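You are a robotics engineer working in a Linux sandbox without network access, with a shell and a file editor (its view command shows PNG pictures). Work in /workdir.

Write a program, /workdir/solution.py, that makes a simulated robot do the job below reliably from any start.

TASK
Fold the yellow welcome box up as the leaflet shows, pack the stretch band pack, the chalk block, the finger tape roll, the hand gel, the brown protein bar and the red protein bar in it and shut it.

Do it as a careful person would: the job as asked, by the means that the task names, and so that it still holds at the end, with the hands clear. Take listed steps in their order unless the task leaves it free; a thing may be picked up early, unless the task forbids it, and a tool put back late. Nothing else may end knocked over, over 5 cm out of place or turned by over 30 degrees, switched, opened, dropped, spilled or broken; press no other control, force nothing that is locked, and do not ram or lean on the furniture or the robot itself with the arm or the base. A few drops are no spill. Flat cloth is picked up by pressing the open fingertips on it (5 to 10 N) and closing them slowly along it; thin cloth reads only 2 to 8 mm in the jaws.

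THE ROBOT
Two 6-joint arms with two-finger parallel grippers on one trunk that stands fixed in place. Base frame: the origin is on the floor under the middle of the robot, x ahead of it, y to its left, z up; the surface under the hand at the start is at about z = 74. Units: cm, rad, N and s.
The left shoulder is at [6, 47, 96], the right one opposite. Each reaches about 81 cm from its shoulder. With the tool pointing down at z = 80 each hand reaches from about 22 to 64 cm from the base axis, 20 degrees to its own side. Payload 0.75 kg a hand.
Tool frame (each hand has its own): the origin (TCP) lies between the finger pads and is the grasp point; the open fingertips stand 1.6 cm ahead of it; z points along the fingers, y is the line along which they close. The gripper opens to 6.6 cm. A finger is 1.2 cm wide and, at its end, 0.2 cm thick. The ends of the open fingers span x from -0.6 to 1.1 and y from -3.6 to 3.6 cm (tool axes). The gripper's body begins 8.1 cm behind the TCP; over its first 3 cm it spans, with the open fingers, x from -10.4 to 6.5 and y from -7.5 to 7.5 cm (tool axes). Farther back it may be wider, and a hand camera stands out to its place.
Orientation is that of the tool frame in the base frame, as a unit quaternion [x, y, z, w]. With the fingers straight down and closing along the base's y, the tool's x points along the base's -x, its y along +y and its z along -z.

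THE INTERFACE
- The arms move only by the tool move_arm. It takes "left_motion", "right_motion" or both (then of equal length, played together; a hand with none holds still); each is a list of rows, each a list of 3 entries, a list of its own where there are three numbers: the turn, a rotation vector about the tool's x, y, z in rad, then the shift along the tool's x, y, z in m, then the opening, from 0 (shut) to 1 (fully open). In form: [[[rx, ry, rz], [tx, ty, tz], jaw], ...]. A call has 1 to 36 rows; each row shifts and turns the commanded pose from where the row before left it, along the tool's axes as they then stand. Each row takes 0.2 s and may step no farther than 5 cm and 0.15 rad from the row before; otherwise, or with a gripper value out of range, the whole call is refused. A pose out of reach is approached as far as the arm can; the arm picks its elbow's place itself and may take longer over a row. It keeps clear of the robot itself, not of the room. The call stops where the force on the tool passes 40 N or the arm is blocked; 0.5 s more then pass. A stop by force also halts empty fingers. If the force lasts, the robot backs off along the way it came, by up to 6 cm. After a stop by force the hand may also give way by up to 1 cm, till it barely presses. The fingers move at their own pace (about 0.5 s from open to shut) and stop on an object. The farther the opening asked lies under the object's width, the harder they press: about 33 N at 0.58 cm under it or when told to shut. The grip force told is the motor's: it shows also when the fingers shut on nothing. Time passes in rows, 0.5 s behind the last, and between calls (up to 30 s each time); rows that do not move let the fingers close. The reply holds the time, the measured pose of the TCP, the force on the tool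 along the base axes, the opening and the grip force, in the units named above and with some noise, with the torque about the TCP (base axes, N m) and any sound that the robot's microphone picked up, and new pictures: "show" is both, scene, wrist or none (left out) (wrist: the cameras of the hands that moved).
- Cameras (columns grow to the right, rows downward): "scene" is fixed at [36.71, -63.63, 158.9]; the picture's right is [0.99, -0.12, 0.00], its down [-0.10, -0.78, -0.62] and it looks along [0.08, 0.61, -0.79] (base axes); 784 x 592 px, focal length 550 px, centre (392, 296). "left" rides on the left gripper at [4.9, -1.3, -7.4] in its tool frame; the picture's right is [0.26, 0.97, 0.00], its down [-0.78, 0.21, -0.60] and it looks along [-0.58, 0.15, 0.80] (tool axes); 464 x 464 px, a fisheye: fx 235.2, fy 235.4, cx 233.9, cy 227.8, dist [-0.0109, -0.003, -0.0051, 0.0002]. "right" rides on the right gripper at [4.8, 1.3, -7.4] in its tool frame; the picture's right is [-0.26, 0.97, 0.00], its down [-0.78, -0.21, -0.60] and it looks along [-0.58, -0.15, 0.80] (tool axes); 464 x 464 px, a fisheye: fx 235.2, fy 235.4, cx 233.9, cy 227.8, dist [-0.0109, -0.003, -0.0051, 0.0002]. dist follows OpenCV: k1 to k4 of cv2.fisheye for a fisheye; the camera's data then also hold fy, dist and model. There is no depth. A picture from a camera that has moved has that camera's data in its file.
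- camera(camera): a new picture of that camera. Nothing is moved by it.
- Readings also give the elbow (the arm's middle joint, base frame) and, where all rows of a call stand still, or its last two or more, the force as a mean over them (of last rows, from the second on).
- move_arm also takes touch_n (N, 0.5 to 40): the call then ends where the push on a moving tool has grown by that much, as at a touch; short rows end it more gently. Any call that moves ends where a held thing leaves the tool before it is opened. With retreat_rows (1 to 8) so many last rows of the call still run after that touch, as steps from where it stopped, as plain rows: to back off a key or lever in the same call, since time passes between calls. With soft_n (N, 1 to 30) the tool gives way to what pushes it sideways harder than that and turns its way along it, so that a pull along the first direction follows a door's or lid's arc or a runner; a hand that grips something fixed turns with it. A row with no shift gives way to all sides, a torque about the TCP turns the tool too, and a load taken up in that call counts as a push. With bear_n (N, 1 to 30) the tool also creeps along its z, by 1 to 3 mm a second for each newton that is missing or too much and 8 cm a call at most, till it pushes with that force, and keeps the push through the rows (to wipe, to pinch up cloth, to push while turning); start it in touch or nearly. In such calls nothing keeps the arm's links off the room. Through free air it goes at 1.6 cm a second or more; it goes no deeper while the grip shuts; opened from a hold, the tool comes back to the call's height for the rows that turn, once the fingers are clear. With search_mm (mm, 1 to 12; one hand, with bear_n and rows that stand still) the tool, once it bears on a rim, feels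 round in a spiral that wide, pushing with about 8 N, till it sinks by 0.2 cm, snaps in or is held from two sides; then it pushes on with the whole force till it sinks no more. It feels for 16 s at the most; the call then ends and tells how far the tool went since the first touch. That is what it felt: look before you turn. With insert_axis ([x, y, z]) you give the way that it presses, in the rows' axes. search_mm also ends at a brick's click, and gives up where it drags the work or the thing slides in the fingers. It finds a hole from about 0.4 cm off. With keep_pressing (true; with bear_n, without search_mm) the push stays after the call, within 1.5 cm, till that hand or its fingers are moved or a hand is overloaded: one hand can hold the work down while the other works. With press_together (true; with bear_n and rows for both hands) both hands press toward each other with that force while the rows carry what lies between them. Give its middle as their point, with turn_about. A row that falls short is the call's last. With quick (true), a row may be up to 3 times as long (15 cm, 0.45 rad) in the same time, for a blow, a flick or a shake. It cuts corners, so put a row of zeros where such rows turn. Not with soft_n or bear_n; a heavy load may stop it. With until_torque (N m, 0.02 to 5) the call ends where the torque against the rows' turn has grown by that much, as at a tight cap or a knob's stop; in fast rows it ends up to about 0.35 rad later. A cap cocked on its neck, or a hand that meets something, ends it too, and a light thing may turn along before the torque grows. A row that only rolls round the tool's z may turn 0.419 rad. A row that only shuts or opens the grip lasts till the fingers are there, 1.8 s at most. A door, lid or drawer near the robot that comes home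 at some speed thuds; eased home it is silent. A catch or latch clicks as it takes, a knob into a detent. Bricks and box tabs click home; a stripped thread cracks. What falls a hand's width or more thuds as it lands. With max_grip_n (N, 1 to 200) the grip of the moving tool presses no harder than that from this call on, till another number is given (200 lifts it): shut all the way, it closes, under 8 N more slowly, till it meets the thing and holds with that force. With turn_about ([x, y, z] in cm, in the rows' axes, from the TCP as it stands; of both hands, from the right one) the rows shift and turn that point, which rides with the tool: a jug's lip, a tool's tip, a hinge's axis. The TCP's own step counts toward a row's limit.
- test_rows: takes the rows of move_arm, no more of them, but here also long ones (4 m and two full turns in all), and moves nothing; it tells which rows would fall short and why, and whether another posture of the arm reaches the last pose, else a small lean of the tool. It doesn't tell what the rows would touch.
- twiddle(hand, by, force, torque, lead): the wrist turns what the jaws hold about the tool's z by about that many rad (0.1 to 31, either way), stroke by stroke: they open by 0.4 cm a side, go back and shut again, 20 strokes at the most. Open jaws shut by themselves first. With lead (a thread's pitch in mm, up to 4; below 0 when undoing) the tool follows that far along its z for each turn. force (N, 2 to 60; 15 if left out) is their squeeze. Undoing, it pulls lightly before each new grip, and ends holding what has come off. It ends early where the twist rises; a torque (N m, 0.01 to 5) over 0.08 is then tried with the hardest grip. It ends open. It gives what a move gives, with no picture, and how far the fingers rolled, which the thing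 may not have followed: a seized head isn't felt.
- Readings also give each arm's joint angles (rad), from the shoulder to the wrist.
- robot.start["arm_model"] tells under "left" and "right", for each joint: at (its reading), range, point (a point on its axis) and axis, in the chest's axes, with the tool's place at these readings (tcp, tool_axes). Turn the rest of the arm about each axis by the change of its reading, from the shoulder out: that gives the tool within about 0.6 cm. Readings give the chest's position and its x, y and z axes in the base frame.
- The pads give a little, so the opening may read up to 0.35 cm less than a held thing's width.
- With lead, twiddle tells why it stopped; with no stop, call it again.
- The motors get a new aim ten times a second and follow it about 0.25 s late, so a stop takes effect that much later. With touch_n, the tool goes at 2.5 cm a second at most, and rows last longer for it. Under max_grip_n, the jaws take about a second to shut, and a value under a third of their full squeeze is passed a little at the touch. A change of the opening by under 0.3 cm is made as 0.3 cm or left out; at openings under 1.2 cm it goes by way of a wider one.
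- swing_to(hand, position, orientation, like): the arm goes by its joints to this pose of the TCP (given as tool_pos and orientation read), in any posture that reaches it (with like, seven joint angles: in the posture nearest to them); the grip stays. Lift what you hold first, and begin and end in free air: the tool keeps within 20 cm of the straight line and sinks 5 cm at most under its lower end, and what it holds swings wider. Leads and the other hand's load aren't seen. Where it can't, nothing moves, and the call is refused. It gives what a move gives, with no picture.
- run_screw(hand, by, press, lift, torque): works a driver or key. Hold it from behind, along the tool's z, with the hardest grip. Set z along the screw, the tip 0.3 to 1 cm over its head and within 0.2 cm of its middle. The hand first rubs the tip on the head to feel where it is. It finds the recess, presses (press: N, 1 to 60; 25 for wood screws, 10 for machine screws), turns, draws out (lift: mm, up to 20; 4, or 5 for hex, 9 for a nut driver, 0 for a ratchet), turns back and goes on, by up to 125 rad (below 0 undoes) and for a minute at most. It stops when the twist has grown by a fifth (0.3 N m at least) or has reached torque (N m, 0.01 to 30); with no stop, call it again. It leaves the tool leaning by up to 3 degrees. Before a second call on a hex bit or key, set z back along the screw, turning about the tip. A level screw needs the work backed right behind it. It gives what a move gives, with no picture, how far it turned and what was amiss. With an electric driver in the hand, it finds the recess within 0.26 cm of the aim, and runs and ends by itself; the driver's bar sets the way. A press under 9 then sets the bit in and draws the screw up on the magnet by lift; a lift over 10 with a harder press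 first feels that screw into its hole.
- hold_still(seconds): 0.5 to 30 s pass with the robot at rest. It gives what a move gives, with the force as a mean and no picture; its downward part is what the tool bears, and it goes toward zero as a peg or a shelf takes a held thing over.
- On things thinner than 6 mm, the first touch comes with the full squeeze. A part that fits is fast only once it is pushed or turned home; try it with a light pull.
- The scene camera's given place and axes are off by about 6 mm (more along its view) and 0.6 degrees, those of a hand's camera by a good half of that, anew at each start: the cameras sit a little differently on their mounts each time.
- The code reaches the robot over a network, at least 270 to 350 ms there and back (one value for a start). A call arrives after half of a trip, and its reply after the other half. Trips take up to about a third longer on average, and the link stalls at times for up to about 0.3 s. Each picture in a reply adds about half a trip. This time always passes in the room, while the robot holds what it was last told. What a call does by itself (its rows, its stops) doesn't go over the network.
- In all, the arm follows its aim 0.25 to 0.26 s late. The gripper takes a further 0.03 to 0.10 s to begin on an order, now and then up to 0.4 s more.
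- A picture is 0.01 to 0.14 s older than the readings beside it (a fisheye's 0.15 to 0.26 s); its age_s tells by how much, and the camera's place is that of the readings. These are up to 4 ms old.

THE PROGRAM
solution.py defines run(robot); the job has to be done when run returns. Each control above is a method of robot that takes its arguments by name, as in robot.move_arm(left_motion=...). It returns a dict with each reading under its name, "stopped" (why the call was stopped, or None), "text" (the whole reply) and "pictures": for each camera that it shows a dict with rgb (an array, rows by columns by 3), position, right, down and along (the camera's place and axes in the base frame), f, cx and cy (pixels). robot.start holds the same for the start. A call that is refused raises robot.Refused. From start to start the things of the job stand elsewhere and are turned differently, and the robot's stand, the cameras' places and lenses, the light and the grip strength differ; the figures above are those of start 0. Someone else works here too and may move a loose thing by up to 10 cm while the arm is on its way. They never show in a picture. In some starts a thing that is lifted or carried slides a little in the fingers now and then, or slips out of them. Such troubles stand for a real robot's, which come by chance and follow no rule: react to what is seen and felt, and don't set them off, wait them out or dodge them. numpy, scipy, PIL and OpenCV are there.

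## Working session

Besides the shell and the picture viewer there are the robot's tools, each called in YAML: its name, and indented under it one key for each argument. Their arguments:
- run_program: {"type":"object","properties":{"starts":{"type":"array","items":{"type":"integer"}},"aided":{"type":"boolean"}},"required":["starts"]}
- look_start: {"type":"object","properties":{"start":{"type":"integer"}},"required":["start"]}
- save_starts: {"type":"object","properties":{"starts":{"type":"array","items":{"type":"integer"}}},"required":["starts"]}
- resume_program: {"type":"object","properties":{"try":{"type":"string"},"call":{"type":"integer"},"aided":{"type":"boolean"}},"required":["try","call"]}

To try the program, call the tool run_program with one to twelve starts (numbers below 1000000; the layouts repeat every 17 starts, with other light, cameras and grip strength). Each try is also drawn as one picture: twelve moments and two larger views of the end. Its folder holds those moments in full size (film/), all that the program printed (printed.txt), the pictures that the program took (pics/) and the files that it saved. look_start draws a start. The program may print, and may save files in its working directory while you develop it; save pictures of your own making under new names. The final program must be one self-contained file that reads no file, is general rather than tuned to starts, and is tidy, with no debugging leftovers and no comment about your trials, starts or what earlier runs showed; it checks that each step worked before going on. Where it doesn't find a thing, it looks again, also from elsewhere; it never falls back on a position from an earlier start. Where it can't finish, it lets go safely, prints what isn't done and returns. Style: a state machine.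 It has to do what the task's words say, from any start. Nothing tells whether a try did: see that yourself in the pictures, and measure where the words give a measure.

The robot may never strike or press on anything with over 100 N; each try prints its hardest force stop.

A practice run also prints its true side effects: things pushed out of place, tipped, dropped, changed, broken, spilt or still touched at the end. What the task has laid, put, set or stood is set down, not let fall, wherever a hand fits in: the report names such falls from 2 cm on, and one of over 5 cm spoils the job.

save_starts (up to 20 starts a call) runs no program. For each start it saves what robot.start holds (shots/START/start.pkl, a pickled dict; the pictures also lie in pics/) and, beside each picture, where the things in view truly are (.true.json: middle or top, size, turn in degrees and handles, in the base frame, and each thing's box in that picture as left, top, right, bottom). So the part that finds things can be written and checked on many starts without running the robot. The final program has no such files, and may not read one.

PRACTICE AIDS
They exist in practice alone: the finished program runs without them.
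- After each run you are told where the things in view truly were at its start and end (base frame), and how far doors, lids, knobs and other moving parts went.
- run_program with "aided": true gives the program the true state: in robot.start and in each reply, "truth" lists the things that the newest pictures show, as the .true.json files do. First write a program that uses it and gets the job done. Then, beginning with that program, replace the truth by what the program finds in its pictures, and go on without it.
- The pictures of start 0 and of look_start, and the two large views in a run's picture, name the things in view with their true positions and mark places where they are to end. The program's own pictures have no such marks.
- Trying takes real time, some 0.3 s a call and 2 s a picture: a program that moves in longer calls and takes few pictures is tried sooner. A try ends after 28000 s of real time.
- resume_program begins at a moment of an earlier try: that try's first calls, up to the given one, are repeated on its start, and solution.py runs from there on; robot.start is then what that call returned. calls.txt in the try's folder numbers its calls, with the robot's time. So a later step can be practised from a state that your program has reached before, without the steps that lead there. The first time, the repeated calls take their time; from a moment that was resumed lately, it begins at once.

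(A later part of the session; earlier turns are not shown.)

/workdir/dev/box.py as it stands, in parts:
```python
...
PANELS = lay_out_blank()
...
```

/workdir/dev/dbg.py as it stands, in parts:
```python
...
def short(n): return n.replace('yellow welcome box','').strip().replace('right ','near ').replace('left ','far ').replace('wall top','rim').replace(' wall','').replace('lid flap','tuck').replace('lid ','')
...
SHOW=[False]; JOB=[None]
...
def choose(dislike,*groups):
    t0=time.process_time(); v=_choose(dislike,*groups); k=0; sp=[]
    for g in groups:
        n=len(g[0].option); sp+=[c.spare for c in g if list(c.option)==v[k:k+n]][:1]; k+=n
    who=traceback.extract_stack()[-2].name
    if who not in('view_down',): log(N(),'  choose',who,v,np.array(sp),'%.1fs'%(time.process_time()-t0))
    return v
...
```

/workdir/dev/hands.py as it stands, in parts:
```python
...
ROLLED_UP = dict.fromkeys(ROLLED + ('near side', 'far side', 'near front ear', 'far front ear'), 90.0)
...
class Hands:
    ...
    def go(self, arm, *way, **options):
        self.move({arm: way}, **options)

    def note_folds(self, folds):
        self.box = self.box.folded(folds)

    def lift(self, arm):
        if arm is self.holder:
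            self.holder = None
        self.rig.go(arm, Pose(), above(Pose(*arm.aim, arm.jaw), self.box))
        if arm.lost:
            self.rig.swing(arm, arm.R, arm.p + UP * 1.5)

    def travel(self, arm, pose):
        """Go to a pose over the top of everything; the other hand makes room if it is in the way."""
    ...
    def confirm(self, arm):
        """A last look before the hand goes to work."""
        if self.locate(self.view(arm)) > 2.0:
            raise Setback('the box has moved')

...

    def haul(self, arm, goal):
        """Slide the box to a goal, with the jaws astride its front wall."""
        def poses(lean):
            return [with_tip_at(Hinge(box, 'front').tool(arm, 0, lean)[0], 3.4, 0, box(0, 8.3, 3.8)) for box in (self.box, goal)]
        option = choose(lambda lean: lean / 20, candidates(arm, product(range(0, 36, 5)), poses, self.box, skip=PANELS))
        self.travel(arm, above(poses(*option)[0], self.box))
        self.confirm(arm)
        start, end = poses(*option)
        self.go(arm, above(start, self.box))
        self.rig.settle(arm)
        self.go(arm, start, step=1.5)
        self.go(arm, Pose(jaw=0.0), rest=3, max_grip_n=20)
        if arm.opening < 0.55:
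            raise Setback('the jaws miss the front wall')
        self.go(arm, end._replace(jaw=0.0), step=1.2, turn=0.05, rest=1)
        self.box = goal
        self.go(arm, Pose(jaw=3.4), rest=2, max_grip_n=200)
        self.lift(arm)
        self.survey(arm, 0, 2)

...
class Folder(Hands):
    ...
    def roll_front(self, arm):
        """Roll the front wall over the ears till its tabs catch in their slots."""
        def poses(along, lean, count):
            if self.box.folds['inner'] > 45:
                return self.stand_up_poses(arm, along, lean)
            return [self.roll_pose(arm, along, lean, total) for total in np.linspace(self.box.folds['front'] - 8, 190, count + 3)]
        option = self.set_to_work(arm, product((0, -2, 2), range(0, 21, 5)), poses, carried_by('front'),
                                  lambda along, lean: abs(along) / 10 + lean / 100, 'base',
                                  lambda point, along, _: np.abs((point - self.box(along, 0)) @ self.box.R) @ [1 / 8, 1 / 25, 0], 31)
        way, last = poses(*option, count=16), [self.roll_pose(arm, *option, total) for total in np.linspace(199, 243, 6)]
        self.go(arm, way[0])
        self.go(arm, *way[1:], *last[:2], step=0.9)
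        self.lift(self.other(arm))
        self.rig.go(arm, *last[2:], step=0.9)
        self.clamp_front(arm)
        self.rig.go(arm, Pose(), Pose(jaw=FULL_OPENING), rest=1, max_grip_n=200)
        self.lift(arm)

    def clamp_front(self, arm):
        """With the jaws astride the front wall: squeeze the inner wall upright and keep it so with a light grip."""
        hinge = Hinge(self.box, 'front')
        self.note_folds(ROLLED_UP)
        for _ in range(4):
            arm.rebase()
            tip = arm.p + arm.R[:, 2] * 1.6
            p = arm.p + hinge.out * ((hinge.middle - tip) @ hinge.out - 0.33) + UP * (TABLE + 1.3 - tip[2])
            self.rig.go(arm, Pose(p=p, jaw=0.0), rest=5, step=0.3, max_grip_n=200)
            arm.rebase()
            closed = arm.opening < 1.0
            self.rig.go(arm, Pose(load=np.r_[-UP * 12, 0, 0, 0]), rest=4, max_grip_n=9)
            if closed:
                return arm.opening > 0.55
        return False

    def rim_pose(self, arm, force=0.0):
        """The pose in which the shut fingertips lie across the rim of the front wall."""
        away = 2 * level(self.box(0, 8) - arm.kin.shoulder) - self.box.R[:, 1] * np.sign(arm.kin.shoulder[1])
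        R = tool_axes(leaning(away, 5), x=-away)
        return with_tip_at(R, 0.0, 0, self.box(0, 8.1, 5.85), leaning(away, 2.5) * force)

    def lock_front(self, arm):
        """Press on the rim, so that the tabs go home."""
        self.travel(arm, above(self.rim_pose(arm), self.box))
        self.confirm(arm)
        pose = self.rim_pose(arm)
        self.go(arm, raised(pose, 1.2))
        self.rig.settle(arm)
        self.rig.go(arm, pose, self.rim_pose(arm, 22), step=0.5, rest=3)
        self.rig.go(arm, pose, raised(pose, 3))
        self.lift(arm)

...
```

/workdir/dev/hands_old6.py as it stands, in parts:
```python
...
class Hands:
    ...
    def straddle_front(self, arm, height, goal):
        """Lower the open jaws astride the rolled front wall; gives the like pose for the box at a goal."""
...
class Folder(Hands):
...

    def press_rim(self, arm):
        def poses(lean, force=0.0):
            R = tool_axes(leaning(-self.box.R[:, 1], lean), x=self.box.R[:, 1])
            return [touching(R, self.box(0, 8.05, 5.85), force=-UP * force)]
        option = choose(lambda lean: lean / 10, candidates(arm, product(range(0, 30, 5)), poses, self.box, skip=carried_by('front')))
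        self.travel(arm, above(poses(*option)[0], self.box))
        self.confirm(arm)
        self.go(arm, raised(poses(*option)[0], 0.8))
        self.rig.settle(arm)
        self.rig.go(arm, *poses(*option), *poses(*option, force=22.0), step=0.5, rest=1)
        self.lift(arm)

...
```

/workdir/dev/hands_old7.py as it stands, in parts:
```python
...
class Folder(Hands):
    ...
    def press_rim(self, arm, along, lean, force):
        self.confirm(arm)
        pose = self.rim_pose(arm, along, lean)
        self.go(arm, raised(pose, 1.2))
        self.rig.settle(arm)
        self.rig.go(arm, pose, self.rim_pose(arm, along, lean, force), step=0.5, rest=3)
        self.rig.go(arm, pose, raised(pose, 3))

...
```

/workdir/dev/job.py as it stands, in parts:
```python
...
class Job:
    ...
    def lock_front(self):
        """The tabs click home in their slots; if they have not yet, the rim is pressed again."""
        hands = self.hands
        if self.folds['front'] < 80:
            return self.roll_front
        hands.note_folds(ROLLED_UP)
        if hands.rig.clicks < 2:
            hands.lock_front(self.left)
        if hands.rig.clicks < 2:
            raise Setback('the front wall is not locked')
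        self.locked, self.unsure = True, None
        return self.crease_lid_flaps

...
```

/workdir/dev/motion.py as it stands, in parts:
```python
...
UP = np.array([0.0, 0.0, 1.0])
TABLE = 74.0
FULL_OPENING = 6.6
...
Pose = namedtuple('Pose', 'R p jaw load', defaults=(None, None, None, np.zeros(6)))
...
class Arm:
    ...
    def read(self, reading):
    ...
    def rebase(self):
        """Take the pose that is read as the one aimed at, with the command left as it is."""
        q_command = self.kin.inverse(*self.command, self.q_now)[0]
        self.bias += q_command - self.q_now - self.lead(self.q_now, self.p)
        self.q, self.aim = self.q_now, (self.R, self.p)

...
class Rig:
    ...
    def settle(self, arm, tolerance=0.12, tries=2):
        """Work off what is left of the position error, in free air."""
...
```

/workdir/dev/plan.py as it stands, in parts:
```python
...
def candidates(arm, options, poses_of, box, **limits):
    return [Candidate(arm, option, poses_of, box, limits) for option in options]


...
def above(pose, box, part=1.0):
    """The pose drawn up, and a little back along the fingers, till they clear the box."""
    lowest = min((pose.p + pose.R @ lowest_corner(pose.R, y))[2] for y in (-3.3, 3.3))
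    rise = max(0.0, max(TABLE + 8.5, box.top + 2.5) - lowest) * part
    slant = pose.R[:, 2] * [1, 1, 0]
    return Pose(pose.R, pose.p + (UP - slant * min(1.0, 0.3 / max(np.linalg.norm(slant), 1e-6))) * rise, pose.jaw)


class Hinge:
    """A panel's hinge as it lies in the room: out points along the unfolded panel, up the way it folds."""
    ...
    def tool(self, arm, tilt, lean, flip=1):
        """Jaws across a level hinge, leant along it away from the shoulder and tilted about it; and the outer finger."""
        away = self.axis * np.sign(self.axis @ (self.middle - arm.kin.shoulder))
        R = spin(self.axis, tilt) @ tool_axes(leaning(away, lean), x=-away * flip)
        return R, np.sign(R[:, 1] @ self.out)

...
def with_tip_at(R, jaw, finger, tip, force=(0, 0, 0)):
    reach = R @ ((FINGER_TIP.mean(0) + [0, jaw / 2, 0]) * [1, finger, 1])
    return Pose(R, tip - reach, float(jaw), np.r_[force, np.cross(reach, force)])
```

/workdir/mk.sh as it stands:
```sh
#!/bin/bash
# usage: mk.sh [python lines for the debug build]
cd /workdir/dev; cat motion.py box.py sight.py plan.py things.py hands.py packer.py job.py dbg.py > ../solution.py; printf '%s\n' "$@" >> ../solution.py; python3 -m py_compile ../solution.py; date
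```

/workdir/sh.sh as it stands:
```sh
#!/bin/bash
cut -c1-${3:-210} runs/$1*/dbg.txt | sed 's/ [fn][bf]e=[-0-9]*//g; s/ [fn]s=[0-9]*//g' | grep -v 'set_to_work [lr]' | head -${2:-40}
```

```bash
cd /workdir; cat > dev/x3.py <<'E'
def tru():
    t={short(t['name']):t for t in JOB[0].hands.rig.reply.get('truth',[])}; b=t.get('') or t.get('inside top')
    return 'T %s %s'%(b and '%.2f %.2f %.0f'%(*b['centre'][:2],(b['yaw']+360)%360-180),' '.join('%s=%.1f'%(k,t[k]['now']) for k in ('front','rim','inner') if k in t))
def SCRIPT(job):
    h=job.hands; arm=h.left; SHOW[0]=False
    h.note_folds(ROLLED_UP)
    R=Hinge(h.box,'front').tool(arm,0,0)[0]
    def at(z,jaw): return with_tip_at(R,jaw,0,h.box(0,8.32,z))
    h.travel(arm,above(at(1.3,3.0),h.box)); h.confirm(arm)
    h.go(arm,above(at(1.3,3.0),h.box)); h.rig.settle(arm)
    SHOW[0]=True
    h.go(arm,at(1.6,3.0),step=1.5)
    h.rig.go(arm,Pose(jaw=0.0),rest=5,max_grip_n=200)
    arm.rebase()
    for f in (8,16,22):
        h.rig.go(arm,Pose(load=np.r_[-UP*f,0,0,0]),rest=2)
    h.rig.go(arm,Pose(load=np.r_[-UP*12,0,0,0]),rest=4,max_grip_n=15)
    h.rig.go(arm,Pose(load=np.r_[-UP*12,0,0,0]),rest=4,max_grip_n=9)
    h.rig.go(arm,Pose(load=np.r_[-UP*12,0,0,0]),rest=4,max_grip_n=6)
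    h.rig.go(arm,Pose(),Pose(jaw=3.0),rest=2,max_grip_n=200)
E
./mk.sh "RESUME=('080_start127','lock_front')" "$(cat dev/x3.py)"
```

```text
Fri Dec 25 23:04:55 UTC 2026
```

resume_program:
  try: "080_start127"
  call: 168
  aided: true

```text
start 127: the program ran to its end; ended at 493 s after 14 calls; force stops 0; side effects: none; picture: runs/081_start127/film.png
truly, at the start (base frame, cm): yellow welcome box middle [43.6, -0.5, 74.1], turned 166.0 degrees; stretch band pack middle [48.9, 32.4, 75.0], turned -4.0 degrees; yellow welcome box inside top [43.5, -0.6, 74.3], turned 166.0 degrees; chalk block middle [46.0, 25.7, 75.1], turned -91.0 degrees; finger tape roll middle [63.7, 31.4, 75.2], turned -91.0 degrees; hand gel middle [55.2, 24.8, 75.0], turned -8.0 degrees; brown protein bar middle [32.6, 24.9, 74.9], turned 7.0 degrees; red protein bar middle [35.8, 32.0, 74.9], turned -12.0 degrees; yellow welcome box right side middle [30.6, 2.8, 74.1], turned to 0.0 degrees (shut 90.0, open 0.0); yellow welcome box right back ear middle [27.9, -8.2, 74.1], turned to 0.0 degrees (shut 90.0, open 0.0); dumbbell bar middle [36.5, 52.0, 76.1], turned 89.0 degrees; yellow welcome box right front ear middle [33.3, 13.7, 74.1], turned to -0.0 degrees (shut 90.0, open 0.0); star collar middle [45.5, 46.0, 74.9], turned -56.0 degrees; medium green plate middle [56.5, 44.9, 79.6], turned 0.0 degrees; yellow welcome box back wall middle [40.8, -11.6, 74.1], turned to -0.0 degrees (shut 90.0, open 0.0); large red plate middle [56.5, 49.3, 80.3], turned 0.0 degrees
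truly, at the end (base frame, cm): yellow welcome box middle [39.5, -3.5, 74.2], turned -167.0 degrees; stretch band pack middle [48.9, 32.4, 75.0], turned -4.0 degrees; yellow welcome box inside top [39.5, -3.6, 74.3], turned -167.0 degrees; chalk block middle [46.0, 25.7, 75.1], turned -91.0 degrees; finger tape roll middle [63.7, 31.4, 75.2], turned -91.0 degrees; hand gel middle [55.2, 24.8, 75.0], turned -8.0 degrees; brown protein bar middle [32.6, 24.9, 74.9], turned 7.0 degrees; red protein bar middle [35.8, 32.0, 74.9], turned -12.0 degrees; yellow welcome box front wall middle [37.5, 5.0, 76.9], turned to 89.6 degrees (shut 90.0, open 0.0); yellow welcome box inner wall middle [37.7, 4.3, 77.1], turned to 100.7 degrees (shut 90.0, open 0.0); yellow welcome box wall top middle [37.6, 4.6, 79.7], turned to 78.4 degrees (shut 90.0, open 0.0); yellow welcome box right front ear middle [30.0, 2.9, 77.0], turned to 89.6 degrees (shut 90.0, open 0.0); yellow welcome box left side middle [49.9, -1.0, 76.9], turned to 88.7 degrees (shut 90.0, open 0.0); yellow welcome box right back ear middle [33.8, -13.5, 77.0], turned to 88.1 degrees (shut 90.0, open 0.0); yellow welcome box right side middle [29.0, -5.9, 76.9], turned to 88.7 degrees (shut 90.0, open 0.0); yellow welcome box left back ear middle [49.0, -9.9, 77.0], turned to 87.9 degrees (shut 90.0, open 0.0)
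truly, parts that move: yellow welcome box right side turns from 90 (shut) to 0 (open) degrees: 0 at the start, 0 to 144.5 on the way, 88.7 at the end; yellow welcome box right back ear turns from 90 (shut) to 0 (open) degrees: 0 at the start, -22.6 to 149.5 on the way, 88.1 at the end; yellow welcome box right front ear turns from 90 (shut) to 0 (open) degrees: -0 at the start, -22.7 to 149.7 on the way, 89.6 at the end; yellow welcome box back wall turns from 90 (shut) to 0 (open) degrees: -0 at the start, -0.1 to 0.2 on the way, -0 at the end; yellow welcome box lid flap turns from 90 (shut) to 0 (open) degrees: 0 at the start, 0 to 0.3 on the way, 0.3 at the end; yellow welcome box lid turns from 90 (shut) to 0 (open) degrees: 0 at the start, -0.1 to 0.1 on the way, -0.1 at the end; yellow welcome box right lid wing turns from 90 (shut) to 0 (open) degrees: 0 at the start, 0 to 0.3 on the way, 0.3 at the end; yellow welcome box left lid wing turns from 90 (shut) to 0 (open) degrees: 0 at the start, 0 to 0.2 on the way, 0.2 at the end
```

```bash
cd /workdir; ./sh.sh 081 40 170
```

```text
#170   V [39.63 -3.74] 13.4 q 0.8 {} T 39.60 -3.90 13 front=89.8 rim=69.7 inner=108.7
#171 SCRIPT l d [-0.02 -0.03 -0.28] F [-6.  9.  0.] op 3.00 
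#174 SCRIPT l d [0.2  0.08 0.29] F [ 1. -1.  2.] op 3.00 T 39.60 -3.90 13 front=89.8 rim=69.7 inner=108.7
#175 SCRIPT l d [0.19 0.14 0.16] F [-1.  2.  4.] op 0.80 T 39.50 -3.60 13 front=90.0 rim=70.1 inner=110.0
#176 SCRIPT l d [ 0.01 -0.   -0.  ] F [ 3. -5. 12.] op 0.84 T 39.50 -3.60 13 front=90.0 rim=70.3 inner=109.9
#177 SCRIPT l d [ 0.01  0.02 -0.01] F [ 4. -7. 19.] op 0.84 T 39.50 -3.60 13 front=90.0 rim=70.4 inner=109.7
#178 SCRIPT l d [-0.01  0.04 -0.02] F [-0. -0. 24.] op 0.84 T 39.50 -3.60 13 front=89.9 rim=70.9 inner=109.3
#179 SCRIPT l d [-0.02  0.03 -0.04] F [-2.  1. 15.] op 0.84 T 39.50 -3.60 13 front=89.8 rim=74.8 inner=105.5
#180 SCRIPT l d [-0.02  0.02 -0.06] F [ 1. -3. 14.] op 0.87 T 39.50 -3.60 13 front=89.7 rim=76.8 inner=103.5
#181 SCRIPT l d [-0.04  0.04 -0.18] F [ 2. -4. 12.] op 0.91 T 39.50 -3.50 13 front=89.7 rim=78.4 inner=102.0
#182 SCRIPT l d [-0.17  0.16 -0.41] F [-4.  5.  1.] op 3.00 T 39.50 -3.50 13 front=89.6 rim=78.4 inner=100.7
```

```bash
cd /workdir; python3 - <<'E'
p='dev/hands.py'; s=open(p).read()
old=s[s.index("    def clamp_front("):s.index("    def rim_pose(")]
new='''    def clamp_front(self, arm):
        """With the jaws astride the front wall: squeeze the inner wall upright, and let it slip down in an ever lighter grip."""
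        hinge = Hinge(self.box, 'front')
        self.note_folds(ROLLED_UP)
        for _ in range(8):
            arm.rebase()
            tip = arm.p + arm.R[:, 2] * 1.6
            p = arm.p + hinge.out * ((hinge.middle - tip) @ hinge.out - 0.33) + UP * (TABLE + 1.0 - tip[2])
            self.rig.go(arm, Pose(p=p, jaw=arm.opening + 0.35 * (arm.jaw == 0), load=np.r_[-UP * 12, 0, 0, 0]), rest=2, step=0.4)
            arm.rebase()
            self.rig.go(arm, Pose(jaw=0.0), rest=6, max_grip_n=200)
            if arm.opening < 1.0:
                break
        arm.rebase()
        for grip, push in ((15, 20), (9, 15), (6, 12)):
            self.rig.go(arm, Pose(load=np.r_[-UP * push, 0, 0, 0]), rest=4, max_grip_n=grip)
        self.rig.go(arm, Pose(), Pose(jaw=FULL_OPENING), rest=1, max_grip_n=200)
        self.lift(arm)

'''
s=s.replace(old,new)
s=s.replace('''        self.clamp_front(arm)
        self.rig.go(arm, Pose(), Pose(jaw=FULL_OPENING), rest=1, max_grip_n=200)
        self.lift(arm)

    def clamp''','''        self.clamp_front(arm)

    def clamp''')
open(p,'w').write(s)
E
cat > dev/x4.py <<'E'
def tru():
    t={short(t['name']):t for t in JOB[0].hands.rig.reply.get('truth',[])}; b=t.get('') or t.get('inside top'); a=JOB[0].left
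    return 'tipz %.2f T %s %s'%((a.p+a.R[:,2]*1.6)[2]-74,b and '%.2f %.2f %.0f'%(*b['centre'][:2],(b['yaw']+360)%360-180),' '.join('%s=%.1f'%(k,t[k]['now']) for k in ('front','rim','inner') if k in t))
E
./mk.sh "RESUME=('080_start122','roll_front')" "STOP_AT='crease_lid_flaps'" "SHOW_IN=('roll_front',)" "TRIES=1" "$(cat dev/x4.py)"
```

```text
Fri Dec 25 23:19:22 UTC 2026
```

resume_program:
  try: "080_start122"
  call: 161
  aided: true

```text
start 122: the program ran to its end; ended at 534 s after 31 calls; force stops 0; side effects: none; picture: runs/082_start122/film.png
truly, at the start (base frame, cm): yellow welcome box middle [48.1, -2.6, 74.1], turned -173.0 degrees; stretch band pack middle [48.2, 34.0, 75.0], turned -4.0 degrees; yellow welcome box inside top [48.2, -2.8, 74.3], turned -173.0 degrees; chalk block middle [46.3, 25.7, 75.1], turned -90.0 degrees; finger tape roll middle [58.4, 33.1, 75.2], turned -111.0 degrees; hand gel middle [54.7, 25.3, 75.0], turned 11.0 degrees; brown protein bar middle [35.7, 26.8, 74.9], turned 11.0 degrees; red protein bar middle [36.2, 33.7, 74.9], turned -3.0 degrees; yellow welcome box right side middle [34.8, -4.3, 74.1], turned to 0.0 degrees (shut 90.0, open 0.0); yellow welcome box right back ear middle [36.3, -15.5, 74.1], turned to 0.0 degrees (shut 90.0, open 0.0); yellow welcome box right front ear middle [33.4, 6.9, 74.1], turned to -0.0 degrees (shut 90.0, open 0.0); yellow welcome box back wall middle [49.6, -13.9, 74.1], turned to -0.0 degrees (shut 90.0, open 0.0); yellow welcome box front wall middle [46.7, 8.7, 74.1], turned to -0.0 degrees (shut 90.0, open 0.0); yellow welcome box wall top middle [46.3, 11.8, 74.1], turned to -0.0 degrees (shut 90.0, open 0.0); yellow welcome box inner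 wall middle [45.9, 14.8, 74.1], turned to -0.0 degrees (shut 90.0, open 0.0); yellow welcome box right lid wing middle [38.7, -26.6, 74.1], turned to 0.0 degrees (shut 90.0, open 0.0)
truly, at the end (base frame, cm): yellow welcome box middle [40.3, -4.5, 74.2], turned -167.0 degrees; yellow welcome box inside top [40.3, -4.6, 74.3], turned -167.0 degrees; chalk block middle [46.3, 25.7, 75.1], turned -90.0 degrees; finger tape roll middle [58.4, 33.1, 75.2], turned -111.0 degrees; hand gel middle [54.7, 25.3, 75.0], turned 11.0 degrees; brown protein bar middle [35.7, 26.8, 74.9], turned 11.0 degrees; red protein bar middle [36.2, 33.7, 74.9], turned -3.0 degrees; yellow welcome box wall top middle [38.4, 3.7, 79.7], turned to 85.5 degrees (shut 90.0, open 0.0); yellow welcome box inner wall middle [38.5, 3.3, 77.0], turned to 93.8 degrees (shut 90.0, open 0.0); yellow welcome box front wall middle [38.3, 4.0, 76.9], turned to 89.5 degrees (shut 90.0, open 0.0); yellow welcome box left side middle [50.7, -2.0, 76.9], turned to 89.0 degrees (shut 90.0, open 0.0); yellow welcome box right side middle [29.9, -6.9, 76.9], turned to 89.6 degrees (shut 90.0, open 0.0); yellow welcome box left back ear middle [49.8, -10.9, 77.0], turned to 88.3 degrees (shut 90.0, open 0.0); yellow welcome box right lid wing middle [33.5, -29.4, 74.2], turned to 0.3 degrees (shut 90.0, open 0.0); yellow welcome box right back ear middle [34.7, -14.4, 76.9], turned to 88.5 degrees (shut 90.0, open 0.0); yellow welcome box back wall middle [42.9, -15.6, 74.2], turned to -0.1 degrees (shut 90.0, open 0.0)
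truly, parts that move: yellow welcome box right side turns from 90 (shut) to 0 (open) degrees: 0 at the start, 0 to 146.4 on the way, 89.6 at the end; yellow welcome box right back ear turns from 90 (shut) to 0 (open) degrees: 0 at the start, -27.9 to 150.2 on the way, 88.5 at the end; yellow welcome box right front ear turns from 90 (shut) to 0 (open) degrees: -0 at the start, -27.9 to 150.4 on the way, 89.6 at the end; yellow welcome box back wall turns from 90 (shut) to 0 (open) degrees: -0 at the start, -0.1 to 0.4 on the way, -0.1 at the end; yellow welcome box front wall turns from 90 (shut) to 0 (open) degrees: -0 at the start, -0.1 to 89.9 on the way, 89.5 at the end; yellow welcome box wall top turns from 90 (shut) to 0 (open) degrees: -0 at the start, -0 to 97.1 on the way, 85.5 at the end; yellow welcome box inner wall turns from 90 (shut) to 0 (open) degrees: -0 at the start, -0 to 109.1 on the way, 93.8 at the end; yellow welcome box right lid wing turns from 90 (shut) to 0 (open) degrees: 0 at the start, 0 to 0.4 on the way, 0.3 at the end
#171 STOP stopped in row 4 (left hand): the held thing left the tool; the commanded pose is now the measured one
```

```bash
cd /workdir; ./sh.sh 082 40 170
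```

```text
== MARK roll_front #161 t=455
#161   choose set_to_work [0, 5, 33, 10, 60, 15] [3.18 2.32] 1.9s
#167   V [40.55 -4.63] 13.6 q 0.86 {} tipz 13.22 T 40.40 -4.60 14 rim=2.6 inner=16.9
#168 roll_front l d [-0.16 -0.01  0.23] F [-3.  3.  3.] op 0.00 tipz 3.65 T 40.40 -4.60 14 front=38.7 rim=2.6 inner=16.9
#169 roll_front l d [-0.01  0.27 -0.13] F [-2.  5. 12.] op 2.50 tipz 5.15 T 40.40 -4.60 14 front=87.4 rim=89.2 inner=37.3
!! #171 STOP stopped in row 4 (left hand): the held thing left the tool; the commanded pose is now the measured one
#171 roll_front l d [0. 0. 0.] F [ 1. -1.  1.] op 2.81 tipz 2.02 T 40.10 -4.10 13 front=88.9 rim=97.1 inner=57.1
#172 clamp_front l d [-0.26  0.37 -0.45] F [ 1. -3.  5.] op 2.81 tipz 0.55 T 39.90 -3.40 13 front=88.9 rim=96.8 inner=63.0
#173 clamp_front l d [ 0.18 -0.05  0.08] F [-2.  3. -0.] op 1.72 tipz 0.62 T 40.10 -3.90 13 front=89.1 rim=75.0 inner=95.7
#174 clamp_front l d [-0.02  0.28 -0.25] F [-5.  9.  5.] op 1.95 tipz 0.75 T 40.10 -3.80 13 front=89.0 rim=78.0 inner=90.9
#175 clamp_front l d [ 0.25 -0.4   0.39] F [-1.  1. -2.] op 0.86 tipz 1.14 T 40.50 -4.70 13 front=89.9 rim=71.0 inner=109.1
#176 clamp_front l d [-0.17  0.23 -0.51] F [ 4. -4. 10.] op 0.86 tipz 0.63 T 40.30 -4.50 13 front=89.8 rim=74.3 inner=105.9
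#177 clamp_front l d [-0.2   0.25 -0.53] F [-2.  5.  6.] op 0.90 tipz 0.61 T 40.30 -4.50 13 front=89.8 rim=75.6 inner=104.6
#178 clamp_front l d [-0.25  0.27 -0.5 ] F [-1.  3.  3.] op 0.90 tipz 0.64 T 40.30 -4.50 13 front=89.8 rim=76.1 inner=104.2
#179 clamp_front l d [-0.16  0.15 -0.44] F [ 0.  0. -3.] op 6.59 tipz 0.70 T 40.30 -4.50 13 front=89.6 rim=76.6 inner=102.5
#184   V [40.53 -4.26] 13.3 q 0.81 0.89 0.93 0.85 0.91 0.88 {'front': 124, 'inner': 18} tipz 10.70 T 40.30 -4.50 13 front=89.6 rim=76.6 inner=102.5
== MARK lock_front #184 t=520
#186   V [40.52 -4.52] 12.9 q 0.9 {} tipz 8.27 T 40.30 -4.50 13 front=89.6 rim=76.6 inner=102.5
#187 lock_front l d [ 0.    0.47 -0.18] F [-5.  6.  0.] op 0.00 
#190 heard: click, click
#190 lock_front l d [0.18 0.02 0.09] F [ 4. -5. 26.] op 0.00 
#191 lock_front l d [ 0.09  0.04 -0.42] F [ 1.  0. -4.] op 0.00 
```

```bash
cd /workdir; python3 - <<'E'
p='dev/hands.py'; s=open(p).read()
s=s.replace("UP * (TABLE + 1.0 - tip[2])","UP * (TABLE + 1.3 - tip[2])")
s=s.replace('''    def lock_front(self, arm):
        """Press on the rim, so that the tabs go home."""''','''    def press_rim(self, arm):
        """Press on the rim, so that the tabs go home."""''')
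s=s.replace('''    def rim_pose(self''','''    def clamp_again(self, arm):
        self.straddle_front(arm, self.box, 2.0)
        self.clamp_front(arm)

    def rim_pose(self''')
old=s[s.index("    def haul("):s.index("        self.go(arm, Pose(jaw=0.0), rest=3, max_grip_n=20)\n        if arm.opening < 0.55")]
new='''    def straddle_front(self, arm, goal, height):
        """Set the open jaws astride the front wall; gives their pose for when the box is at a goal."""
        def poses(lean):
            return [with_tip_at(Hinge(box, 'front').tool(arm, 0, lean)[0], 3.4, 0, box(0, 8.3, height)) for box in (self.box, goal)]
        option = choose(lambda lean: lean / 20, candidates(arm, product(range(0, 36, 5)), poses, self.box, skip=PANELS))
        self.travel(arm, above(poses(*option)[0], self.box))
        self.confirm(arm)
        start, end = poses(*option)
        self.go(arm, above(start, self.box))
        self.rig.settle(arm)
        self.go(arm, start, step=1.5)
        return end

    def haul(self, arm, goal):
        """Slide the box to a goal, held by its front wall."""
        end = self.straddle_front(arm, goal, 3.8)
'''
s=s.replace(old,new)
open(p,'w').write(s)
p='dev/job.py'; s=open(p).read()
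s=s.replace('''        if hands.rig.clicks < 2:
            hands.lock_front(self.left)
''','''        for step in (hands.press_rim, hands.clamp_again, hands.press_rim):
            if hands.rig.clicks < 2:
                step(self.left)
''').replace("if they have not yet, the rim is pressed again.","till they have, the rim is pressed and the wall squeezed.")
open(p,'w').write(s)
E
sed -n '/MARK pack /,/MARK shut_lid/p' runs/080_start123/dbg.txt | cut -c1-190 | sed 's/ [fn][bf]e=[-0-9]*//g; s/ [fn]s=[0-9]*//g; s/ T [0-9.]* [-0-9.]* [-0-9]*\/[0-9]*.*//; s/ T None.*//' | awk 'NR<=32 || /MARK pack5/,0' | head -90
```

```text
== MARK pack #312 t=820
#314   I stretc (array([46.83, 34.44, 74.  ]), 8, 0.1) T ([45.7, 34.3, 75.0], 7.0, 0)
#316   I stretc (array([46.71, 34.39, 74.  ]), 8, 0.1) T ([45.7, 34.3, 75.0], 7.0, 0)
#316   choose carry [0, 0, 0] [0.61] 0.0s
#318   I stretc (array([46.7 , 34.41, 74.  ]), 8, 0.1) T ([45.7, 34.3, 75.0], 7.0, 0)
#319 lower l d [0.   0.07 0.2 ] F [ 0. -1.  2.] op 6.09 
#321 lower l d [0.05 0.03 0.07] F [ 0. -1.  2.] op 6.09 
#322 carry l d [ 0.05  0.05 -0.05] F [ 1. -0.  3.] op 4.53 
!! #323 STOP stopped in row 6 (left hand): the held thing left the tool; the commanded pose is now the measured one
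!! #323 pack: an arm was stopped
#324 let_go l d [-0.02 -0.04  0.  ] F [ 0. -0. -0.] op 0.00 
#325 put_down l d [-0.03 -0.05  0.01] F [-0.  0. -0.] op 0.59 
#326 put_down l d [-0.04 -0.04 -0.  ] F [ 0. -0. -0.] op 6.60 
#331   V [40.86  3.76] 0.0 q 0.93 {}
== MARK pack2 #331 t=854
#333   I stretc (array([46.9 , 34.87, 74.  ]), 4, 0.1) T ([45.8, 34.7, 75.0], 3.0, 0)
#335   I stretc (array([46.82, 34.8 , 74.  ]), 3, 0.1) T ([45.8, 34.7, 75.0], 3.0, 0)
#335   choose carry [0, 0, 10] [0.28] 0.0s
#337   I stretc (array([46.84, 34.79, 74.  ]), 4, 0.1) T ([45.8, 34.7, 75.0], 3.0, 0)
#338 lower l d [0.05 0.05 0.09] F [-5.  1.  2.] op 6.09 
#339 lower l d [ 0.11 -0.03  0.15] F [-5.  1.  3.] op 6.09 
#340 carry l d [ 0.26 -0.    0.11] F [-3.  1.  2.] op 4.53 
#342   V [40.97  4.04] 0.4 q 0.92 {}
#343 lower l d [-0.08  0.04 -0.07] F [-1.  2.  1.] op 4.53 
#344 lower l d [-0.04 -0.08  0.35] F [-6.  7.  6.] op 4.53 
#345 put_down l d [ 0.17 -0.19  0.16] F [-3.  4.  3.] op 5.24 
#346 put_down l d [-0.12  0.05 -0.11] F [ 2.  0. -4.] op 6.60 
== MARK pack3 #347 t=885
#347   I chalk  (array([46.43, 26.79, 74.  ]), 95, 0.2) T ([45.3, 26.7, 75.1], -86.0, 0)
#349   I chalk  (array([46.32, 26.82, 74.  ]), 94, 0.2) T ([45.3, 26.7, 75.1], -86.0, 0)
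#349   choose carry [270, 0, 10] [-0.01] 0.1s
#351   I chalk  (array([46.34, 26.79, 74.  ]), 95, 0.2) T ([45.3, 26.7, 75.1], -86.0, 0)
#352 lower l d [0.   0.17 0.13] F [-5.  2.  2.] op 6.60 
#355 lower l d [-0.06  0.02 -0.02] F [-4.  2.  2.] op 6.60 
#356 carry l d [ 0.07 -0.04 -0.02] F [-4.  2.  2.] op 5.15 
#358   V [41.25  3.94] -1.5 q 0.7 {}
#359 lower l d [-0.12  0.12  0.01] F [-7.  7.  1.] op 5.15 
#361 lower l d [ 0.02  0.09 -0.03] F [-7.  9.  2.] op 5.15 
#362 put_down l d [ 0.16  0.11 -0.05] F [-7.  9.  2.] op 5.83 
#363 put_down l d [-0.05  0.04 -0.2 ] F [ 5. -6. -4.] op 6.60 
== MARK pack4 #364 t=915
#364   I finger None T ([56.2, 34.0, 75.2], -110.0, 0)
#366   I finger (array([57.35, 34.3 , 74.  ]), 179, 0.3) T ([56.2, 34.0, 75.2], -110.0, 0)
#368   I finger (array([57.25, 34.13, 74.  ]), 129, 0.1) T ([56.2, 34.0, 75.2], -110.0, 0)
#368   choose carry [150, 0, 10] [0.04] 0.4s
#370   I finger (array([57.28, 34.03, 74.  ]), 152, 0.1) T ([56.2, 34.0, 75.2], -110.0, 0)
#371 lower l d [-0.01  0.06  0.14] F [ 1. -0.  1.] op 6.60 
#373 lower l d [-0.06  0.01 -0.01] F [-7.  2.  3.] op 6.60 
#374 carry l d [ 0.08 -0.06 -0.04] F [-6.  2.  2.] op 4.86 
#376   V [41.03  3.63] 0.1 q 0.86 {}
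#377 lower l d [-0.07  0.12  0.03] F [-3.  6.  2.] op 4.86 
#379 lower l d [ 0.04 -0.04 -0.01] F [-4.  5.  2.] op 4.86 
#380 put_down l d [ 0.05 -0.12 -0.01] F [-2.  3.  2.] op 5.57 
#381 put_down l d [-0.1   0.24 -0.25] F [ 2. -3. -4.] op 6.58 
== MARK pack5 #382 t=950
#382   I hand g (array([55.4 , 24.95, 74.  ]), 177, 0.4) T ([54.9, 24.8, 75.0], -5.0, 0)
#384   I hand g (array([55.17, 24.98, 74.  ]), 176, 0.2) T ([54.9, 24.8, 75.0], -5.0, 0)
#384   choose carry [180, 0, 10] [-0.11] 0.0s
#386   I hand g (array([55.18, 24.91, 74.  ]), 175, 0.1) T ([54.9, 24.8, 75.0], -5.0, 0)
#387 lower l d [-0.13  0.14  0.06] F [-6.  3.  2.] op 4.77 
#390 lower l d [ 0.02 -0.03  0.08] F [-6.  2.  1.] op 4.77 
#391 carry l d [ 0.25 -0.05  0.09] F [-4.  2.  2.] op 3.37 
#393   V [41.16  3.67] -1.3 q 0.66 {}
#394 lower l d [-0.06  0.19 -0.03] F [-6.  7.  0.] op 3.37 
#397 lower l d [-0.14  0.11  0.1 ] F [-6.  5.  1.] op 3.37 
#398 put_down l d [0.02 0.14 0.1 ] F [-5.  6.  2.] op 4.05 
#399 put_down l d [-0.05 -0.03 -0.  ] F [ 6. -7. -2.] op 6.56 
== MARK pack6 #400 t=980
#400   I brown  (array([33.41, 25.08, 74.  ]), 7, 0.4) T ([32.7, 25.2, 74.9], 7.0, 0)
#402   I brown  (array([33.47, 25.09, 74.  ]), 7, 0.5) T ([32.7, 25.2, 74.9], 7.0, 0)
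#402   choose carry [0, 0, 10] [1.87] 0.0s
#404   I brown  (array([33.39, 25.  , 74.  ]), 7, 0.3) T ([32.7, 25.2, 74.9], 7.0, 0)
#405 lower l d [-0.03 -0.04  0.19] F [-0. -1.  2.] op 4.55 
#408 lower l d [ 0.68 -0.73  1.14] F [-7.  6. 24.] op 4.51 
#409 carry l d [ 0.37 -0.3   0.12] F [-2.  0. 10.] op 0.00 
!! #409 pack: the jaws miss the brown protein bar
#410 let_go l d [ 0.37 -0.29  0.12] F [-1.  1.  1.] op 0.00 
#411 put_down l d [ 0.4  -0.26  0.1 ] F [-0.  0.  2.] op 0.59 
#412 put_down l d [0.04 0.04 0.07] F [ 1. -1. -2.] op 6.60 
#416   V [41.07  3.63] -0.1 q 0.97 {}
== MARK pack7 #416 t=1012
#418   I brown  (array([39.31, 20.61, 74.  ]), 178, 0.7) T ([38.4, 20.7, 74.9], -2.0, 0)
#420   I brown  (array([39.26, 20.67, 74.  ]), 178, 0.4) T ([38.4, 20.7, 74.9], -2.0, 0)
#420   choose carry [180, 0, 10] [1.82] 0.0s
#422   I brown  (array([39.15, 20.59, 74.  ]), 179, 0.3) T ([38.4, 20.7, 74.9], -2.0, 0)
#423 lower l d [-0.03  0.17  0.08] F [-2.  1.  2.] op 4.60 
#426 lower l d [-0.06 -0.    0.11] F [-3.  3.  3.] op 4.60 
#427 carry l d [ 0.28 -0.02  0.14] F [-1.  1.  2.] op 3.08 
#429   V [41.34  3.82] -0.5 q 1.0 {}
#430 lower l d [ 0.    0.41 -0.26] F [-3.  4.  1.] op 3.08 
```

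View /workdir/runs/080_start123/film.png

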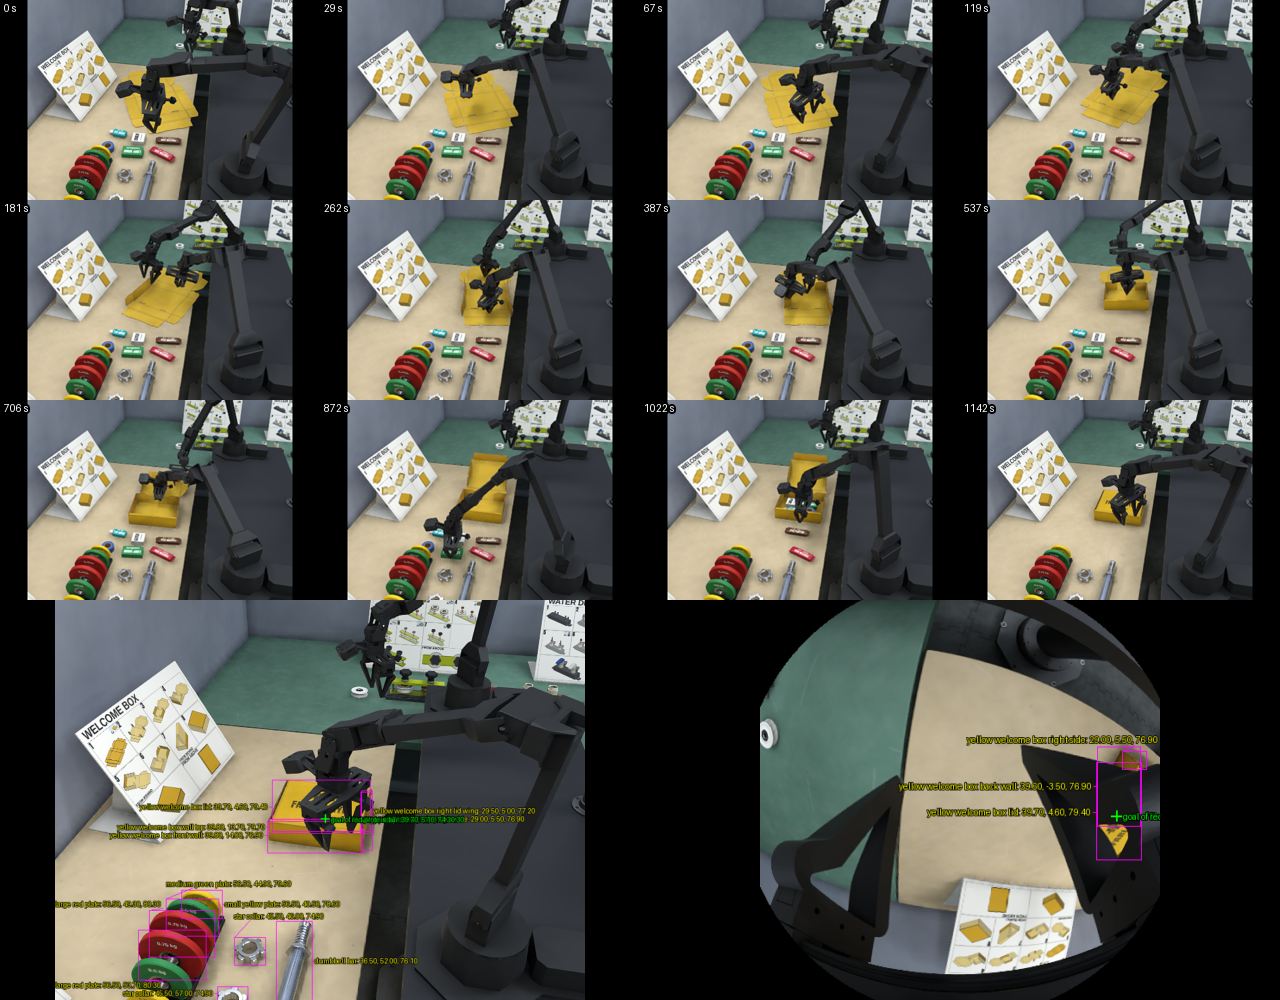

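```bash
cd /workdir; for r in 059_start0 064_start109; do grep -B3 -A12 "left the" runs/$r/dbg.txt | cut -c1-170 | sed 's/ [fn][bf]e=[-0-9]*//g; s/ [fn]s=[0-9]*//g'; echo; done; grep -c "MARK pack" runs/0[5-8]*/dbg.txt | grep -v ":0"; grep MARK runs/080_start121/dbg.txt | tail -12; cat lib.py
```

```text
#418 lower l d [-0.36 -0.    0.02] F [-10.   5.   2.] op 4.79 
#421 lower l d [-0.03 -0.03 -0.03] F [-10.   5.   2.] op 4.79 
#422 carry l d [ 0.   -0.04 -0.03] F [-9.  5.  2.] op 3.34 
!! #423 STOP stopped in row 6 (left hand): the held thing left the tool; the commanded pose is now the measured one
!! #423 pack: an arm was stopped
#427 lower l d [ 0.09  0.5  -0.32] F [-9.  5.  2.] op 0.00 
#430 lower l d [ 0.43 -0.24  1.37] F [-10.   4.  11.] op 0.00 
#431 put_down l d [ 0.57 -0.28  1.36] F [-7.  3. 10.] op 0.54 
#432 put_down l d [-0.11  0.32 -0.19] F [ 3. -1. -1.] op 6.60 
#436   V [41.77  4.62] -2.6 q 0.79 {} T 41.7 4.4 -1/0 back=38 front=90 inner=89 rim=90 tuck=66
== MARK pack6 #436 t=1057
#438   I hand g (array([56.74, 19.45, 74.  ]), 6, 1.0) T ([57.5, 19.8, 75.0], 7.0, 0)
#440   I hand g (array([56.83, 19.64, 74.  ]), 7, 0.2) T ([57.5, 19.8, 75.0], 7.0, 0)
#440   choose carry [0, 0, 10] [-0.11] 0.1s
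#442   I hand g (array([56.82, 19.51, 74.  ]), 6, 0.2) T ([57.5, 19.8, 75.0], 7.0, 0)
#443 lower l d [-0.04  0.13 -0.02] F [-8.  5.  0.] op 4.84 

#336 lower l d [ 0.13  0.09 -0.24] F [-4.  2.  2.] op 6.10 
#339 lower l d [-0.14 -0.03 -0.04] F [-5.  1.  2.] op 6.10 
#340 carry l d [ 0.18 -0.03 -0.02] F [-4.  1.  2.] op 4.53 
!! #341 STOP stopped in row 14 (left hand): the held thing left the tool; the commanded pose is now the measured one
!! #341 pack: an arm was stopped
#342 let_go l d [-0.02 -0.01 -0.01] F [ 0. -1.  0.] op 0.00 
#343 put_down l d [ 0.01  0.04 -0.01] F [-0.  0.  0.] op 0.60 
#344 put_down l d [-0.01  0.03 -0.01] F [ 0. -0.  0.] op 6.60 
#349   V [41.02  3.89] 0.2 q 0.72 {} T 41.3 3.4 1/0 back=38 front=90 inner=89 rim=90 tuck=67
== MARK pack2 #349 t=902
#351   I stretc (array([43.57, 15.18, 74.  ]), 3, 0.6) T ([44.2, 14.7, 75.0], 3.0, 0)
#353   I stretc (array([43.61, 15.11, 74.  ]), 3, 0.3) T ([44.2, 14.7, 75.0], 3.0, 0)
!! #353 pack: a place is out of reach
#357   V [41.03  3.86] 0.3 q 0.71 {} T 41.3 3.4 1/0 back=38 front=90 inner=89 rim=90 tuck=67
== MARK pack3 #357 t=916
#359   I stretc (array([43.57, 15.22, 74.  ]), 3, 0.7) T ([44.2, 14.7, 75.0], 3.0, 0)

runs/059_start0/dbg.txt:9
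runs/063_start24/dbg.txt:7
runs/064_start107/dbg.txt:7
runs/064_start109/dbg.txt:5
runs/072_start124/dbg.txt:7
runs/080_start120/dbg.txt:7
runs/080_start121/dbg.txt:7
runs/080_start123/dbg.txt:9
runs/080_start126/dbg.txt:7
runs/080_start128/dbg.txt:8
runs/080_start129/dbg.txt:7
== MARK crease_lid_flaps3 #237 t=625
== MARK crease_lid_flaps4 #271 t=713
== MARK raise_back #271 t=713
== MARK pack #302 t=795
== MARK pack2 #322 t=830
== MARK pack3 #340 t=862
== MARK pack4 #360 t=897
== MARK pack5 #378 t=928
== MARK pack6 #395 t=961
== MARK pack7 #413 t=993
== MARK shut_lid #413 t=993
== MARK finish #433 t=1051
import pickle,sys,numpy as np
exec(open('solution.py').read())
class Dummy:
    start={}
    class Refused(Exception): pass
def load(run,name): return resume(Dummy(),run,name)
class Done(Exception): pass
def choose(dislike,*groups):
    v=_choose(dislike,*groups); k=0; sp=[]; team=[]
    for g in groups:
        n=len(g[0].option); team+=[c for c in g if list(c.option)==v[k:k+n]][:1]; k+=n
    raise Done(v,[margins(c.arm,c.poses,c.box,**c.limits) for c in team],[c.spare for c in team],[gap_between(a.body,b.body)-1.5 for a,b in combinations(team,2)])
def probe(h,place,f):
    h.box=flat_box(*place,h.box.folds)
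    t=time.time()
    try: f()
    except Done as d: v,m,sp,g=d.args; return '%.1f'%min(sp+g)+' '+str(v)+' '+' '.join(str(np.round(x,1)) for x in m)+' gap %s %.0fs'%(np.round(g,1),time.time()-t)
    except Setback: return 'none %.0fs'%(time.time()-t)
```

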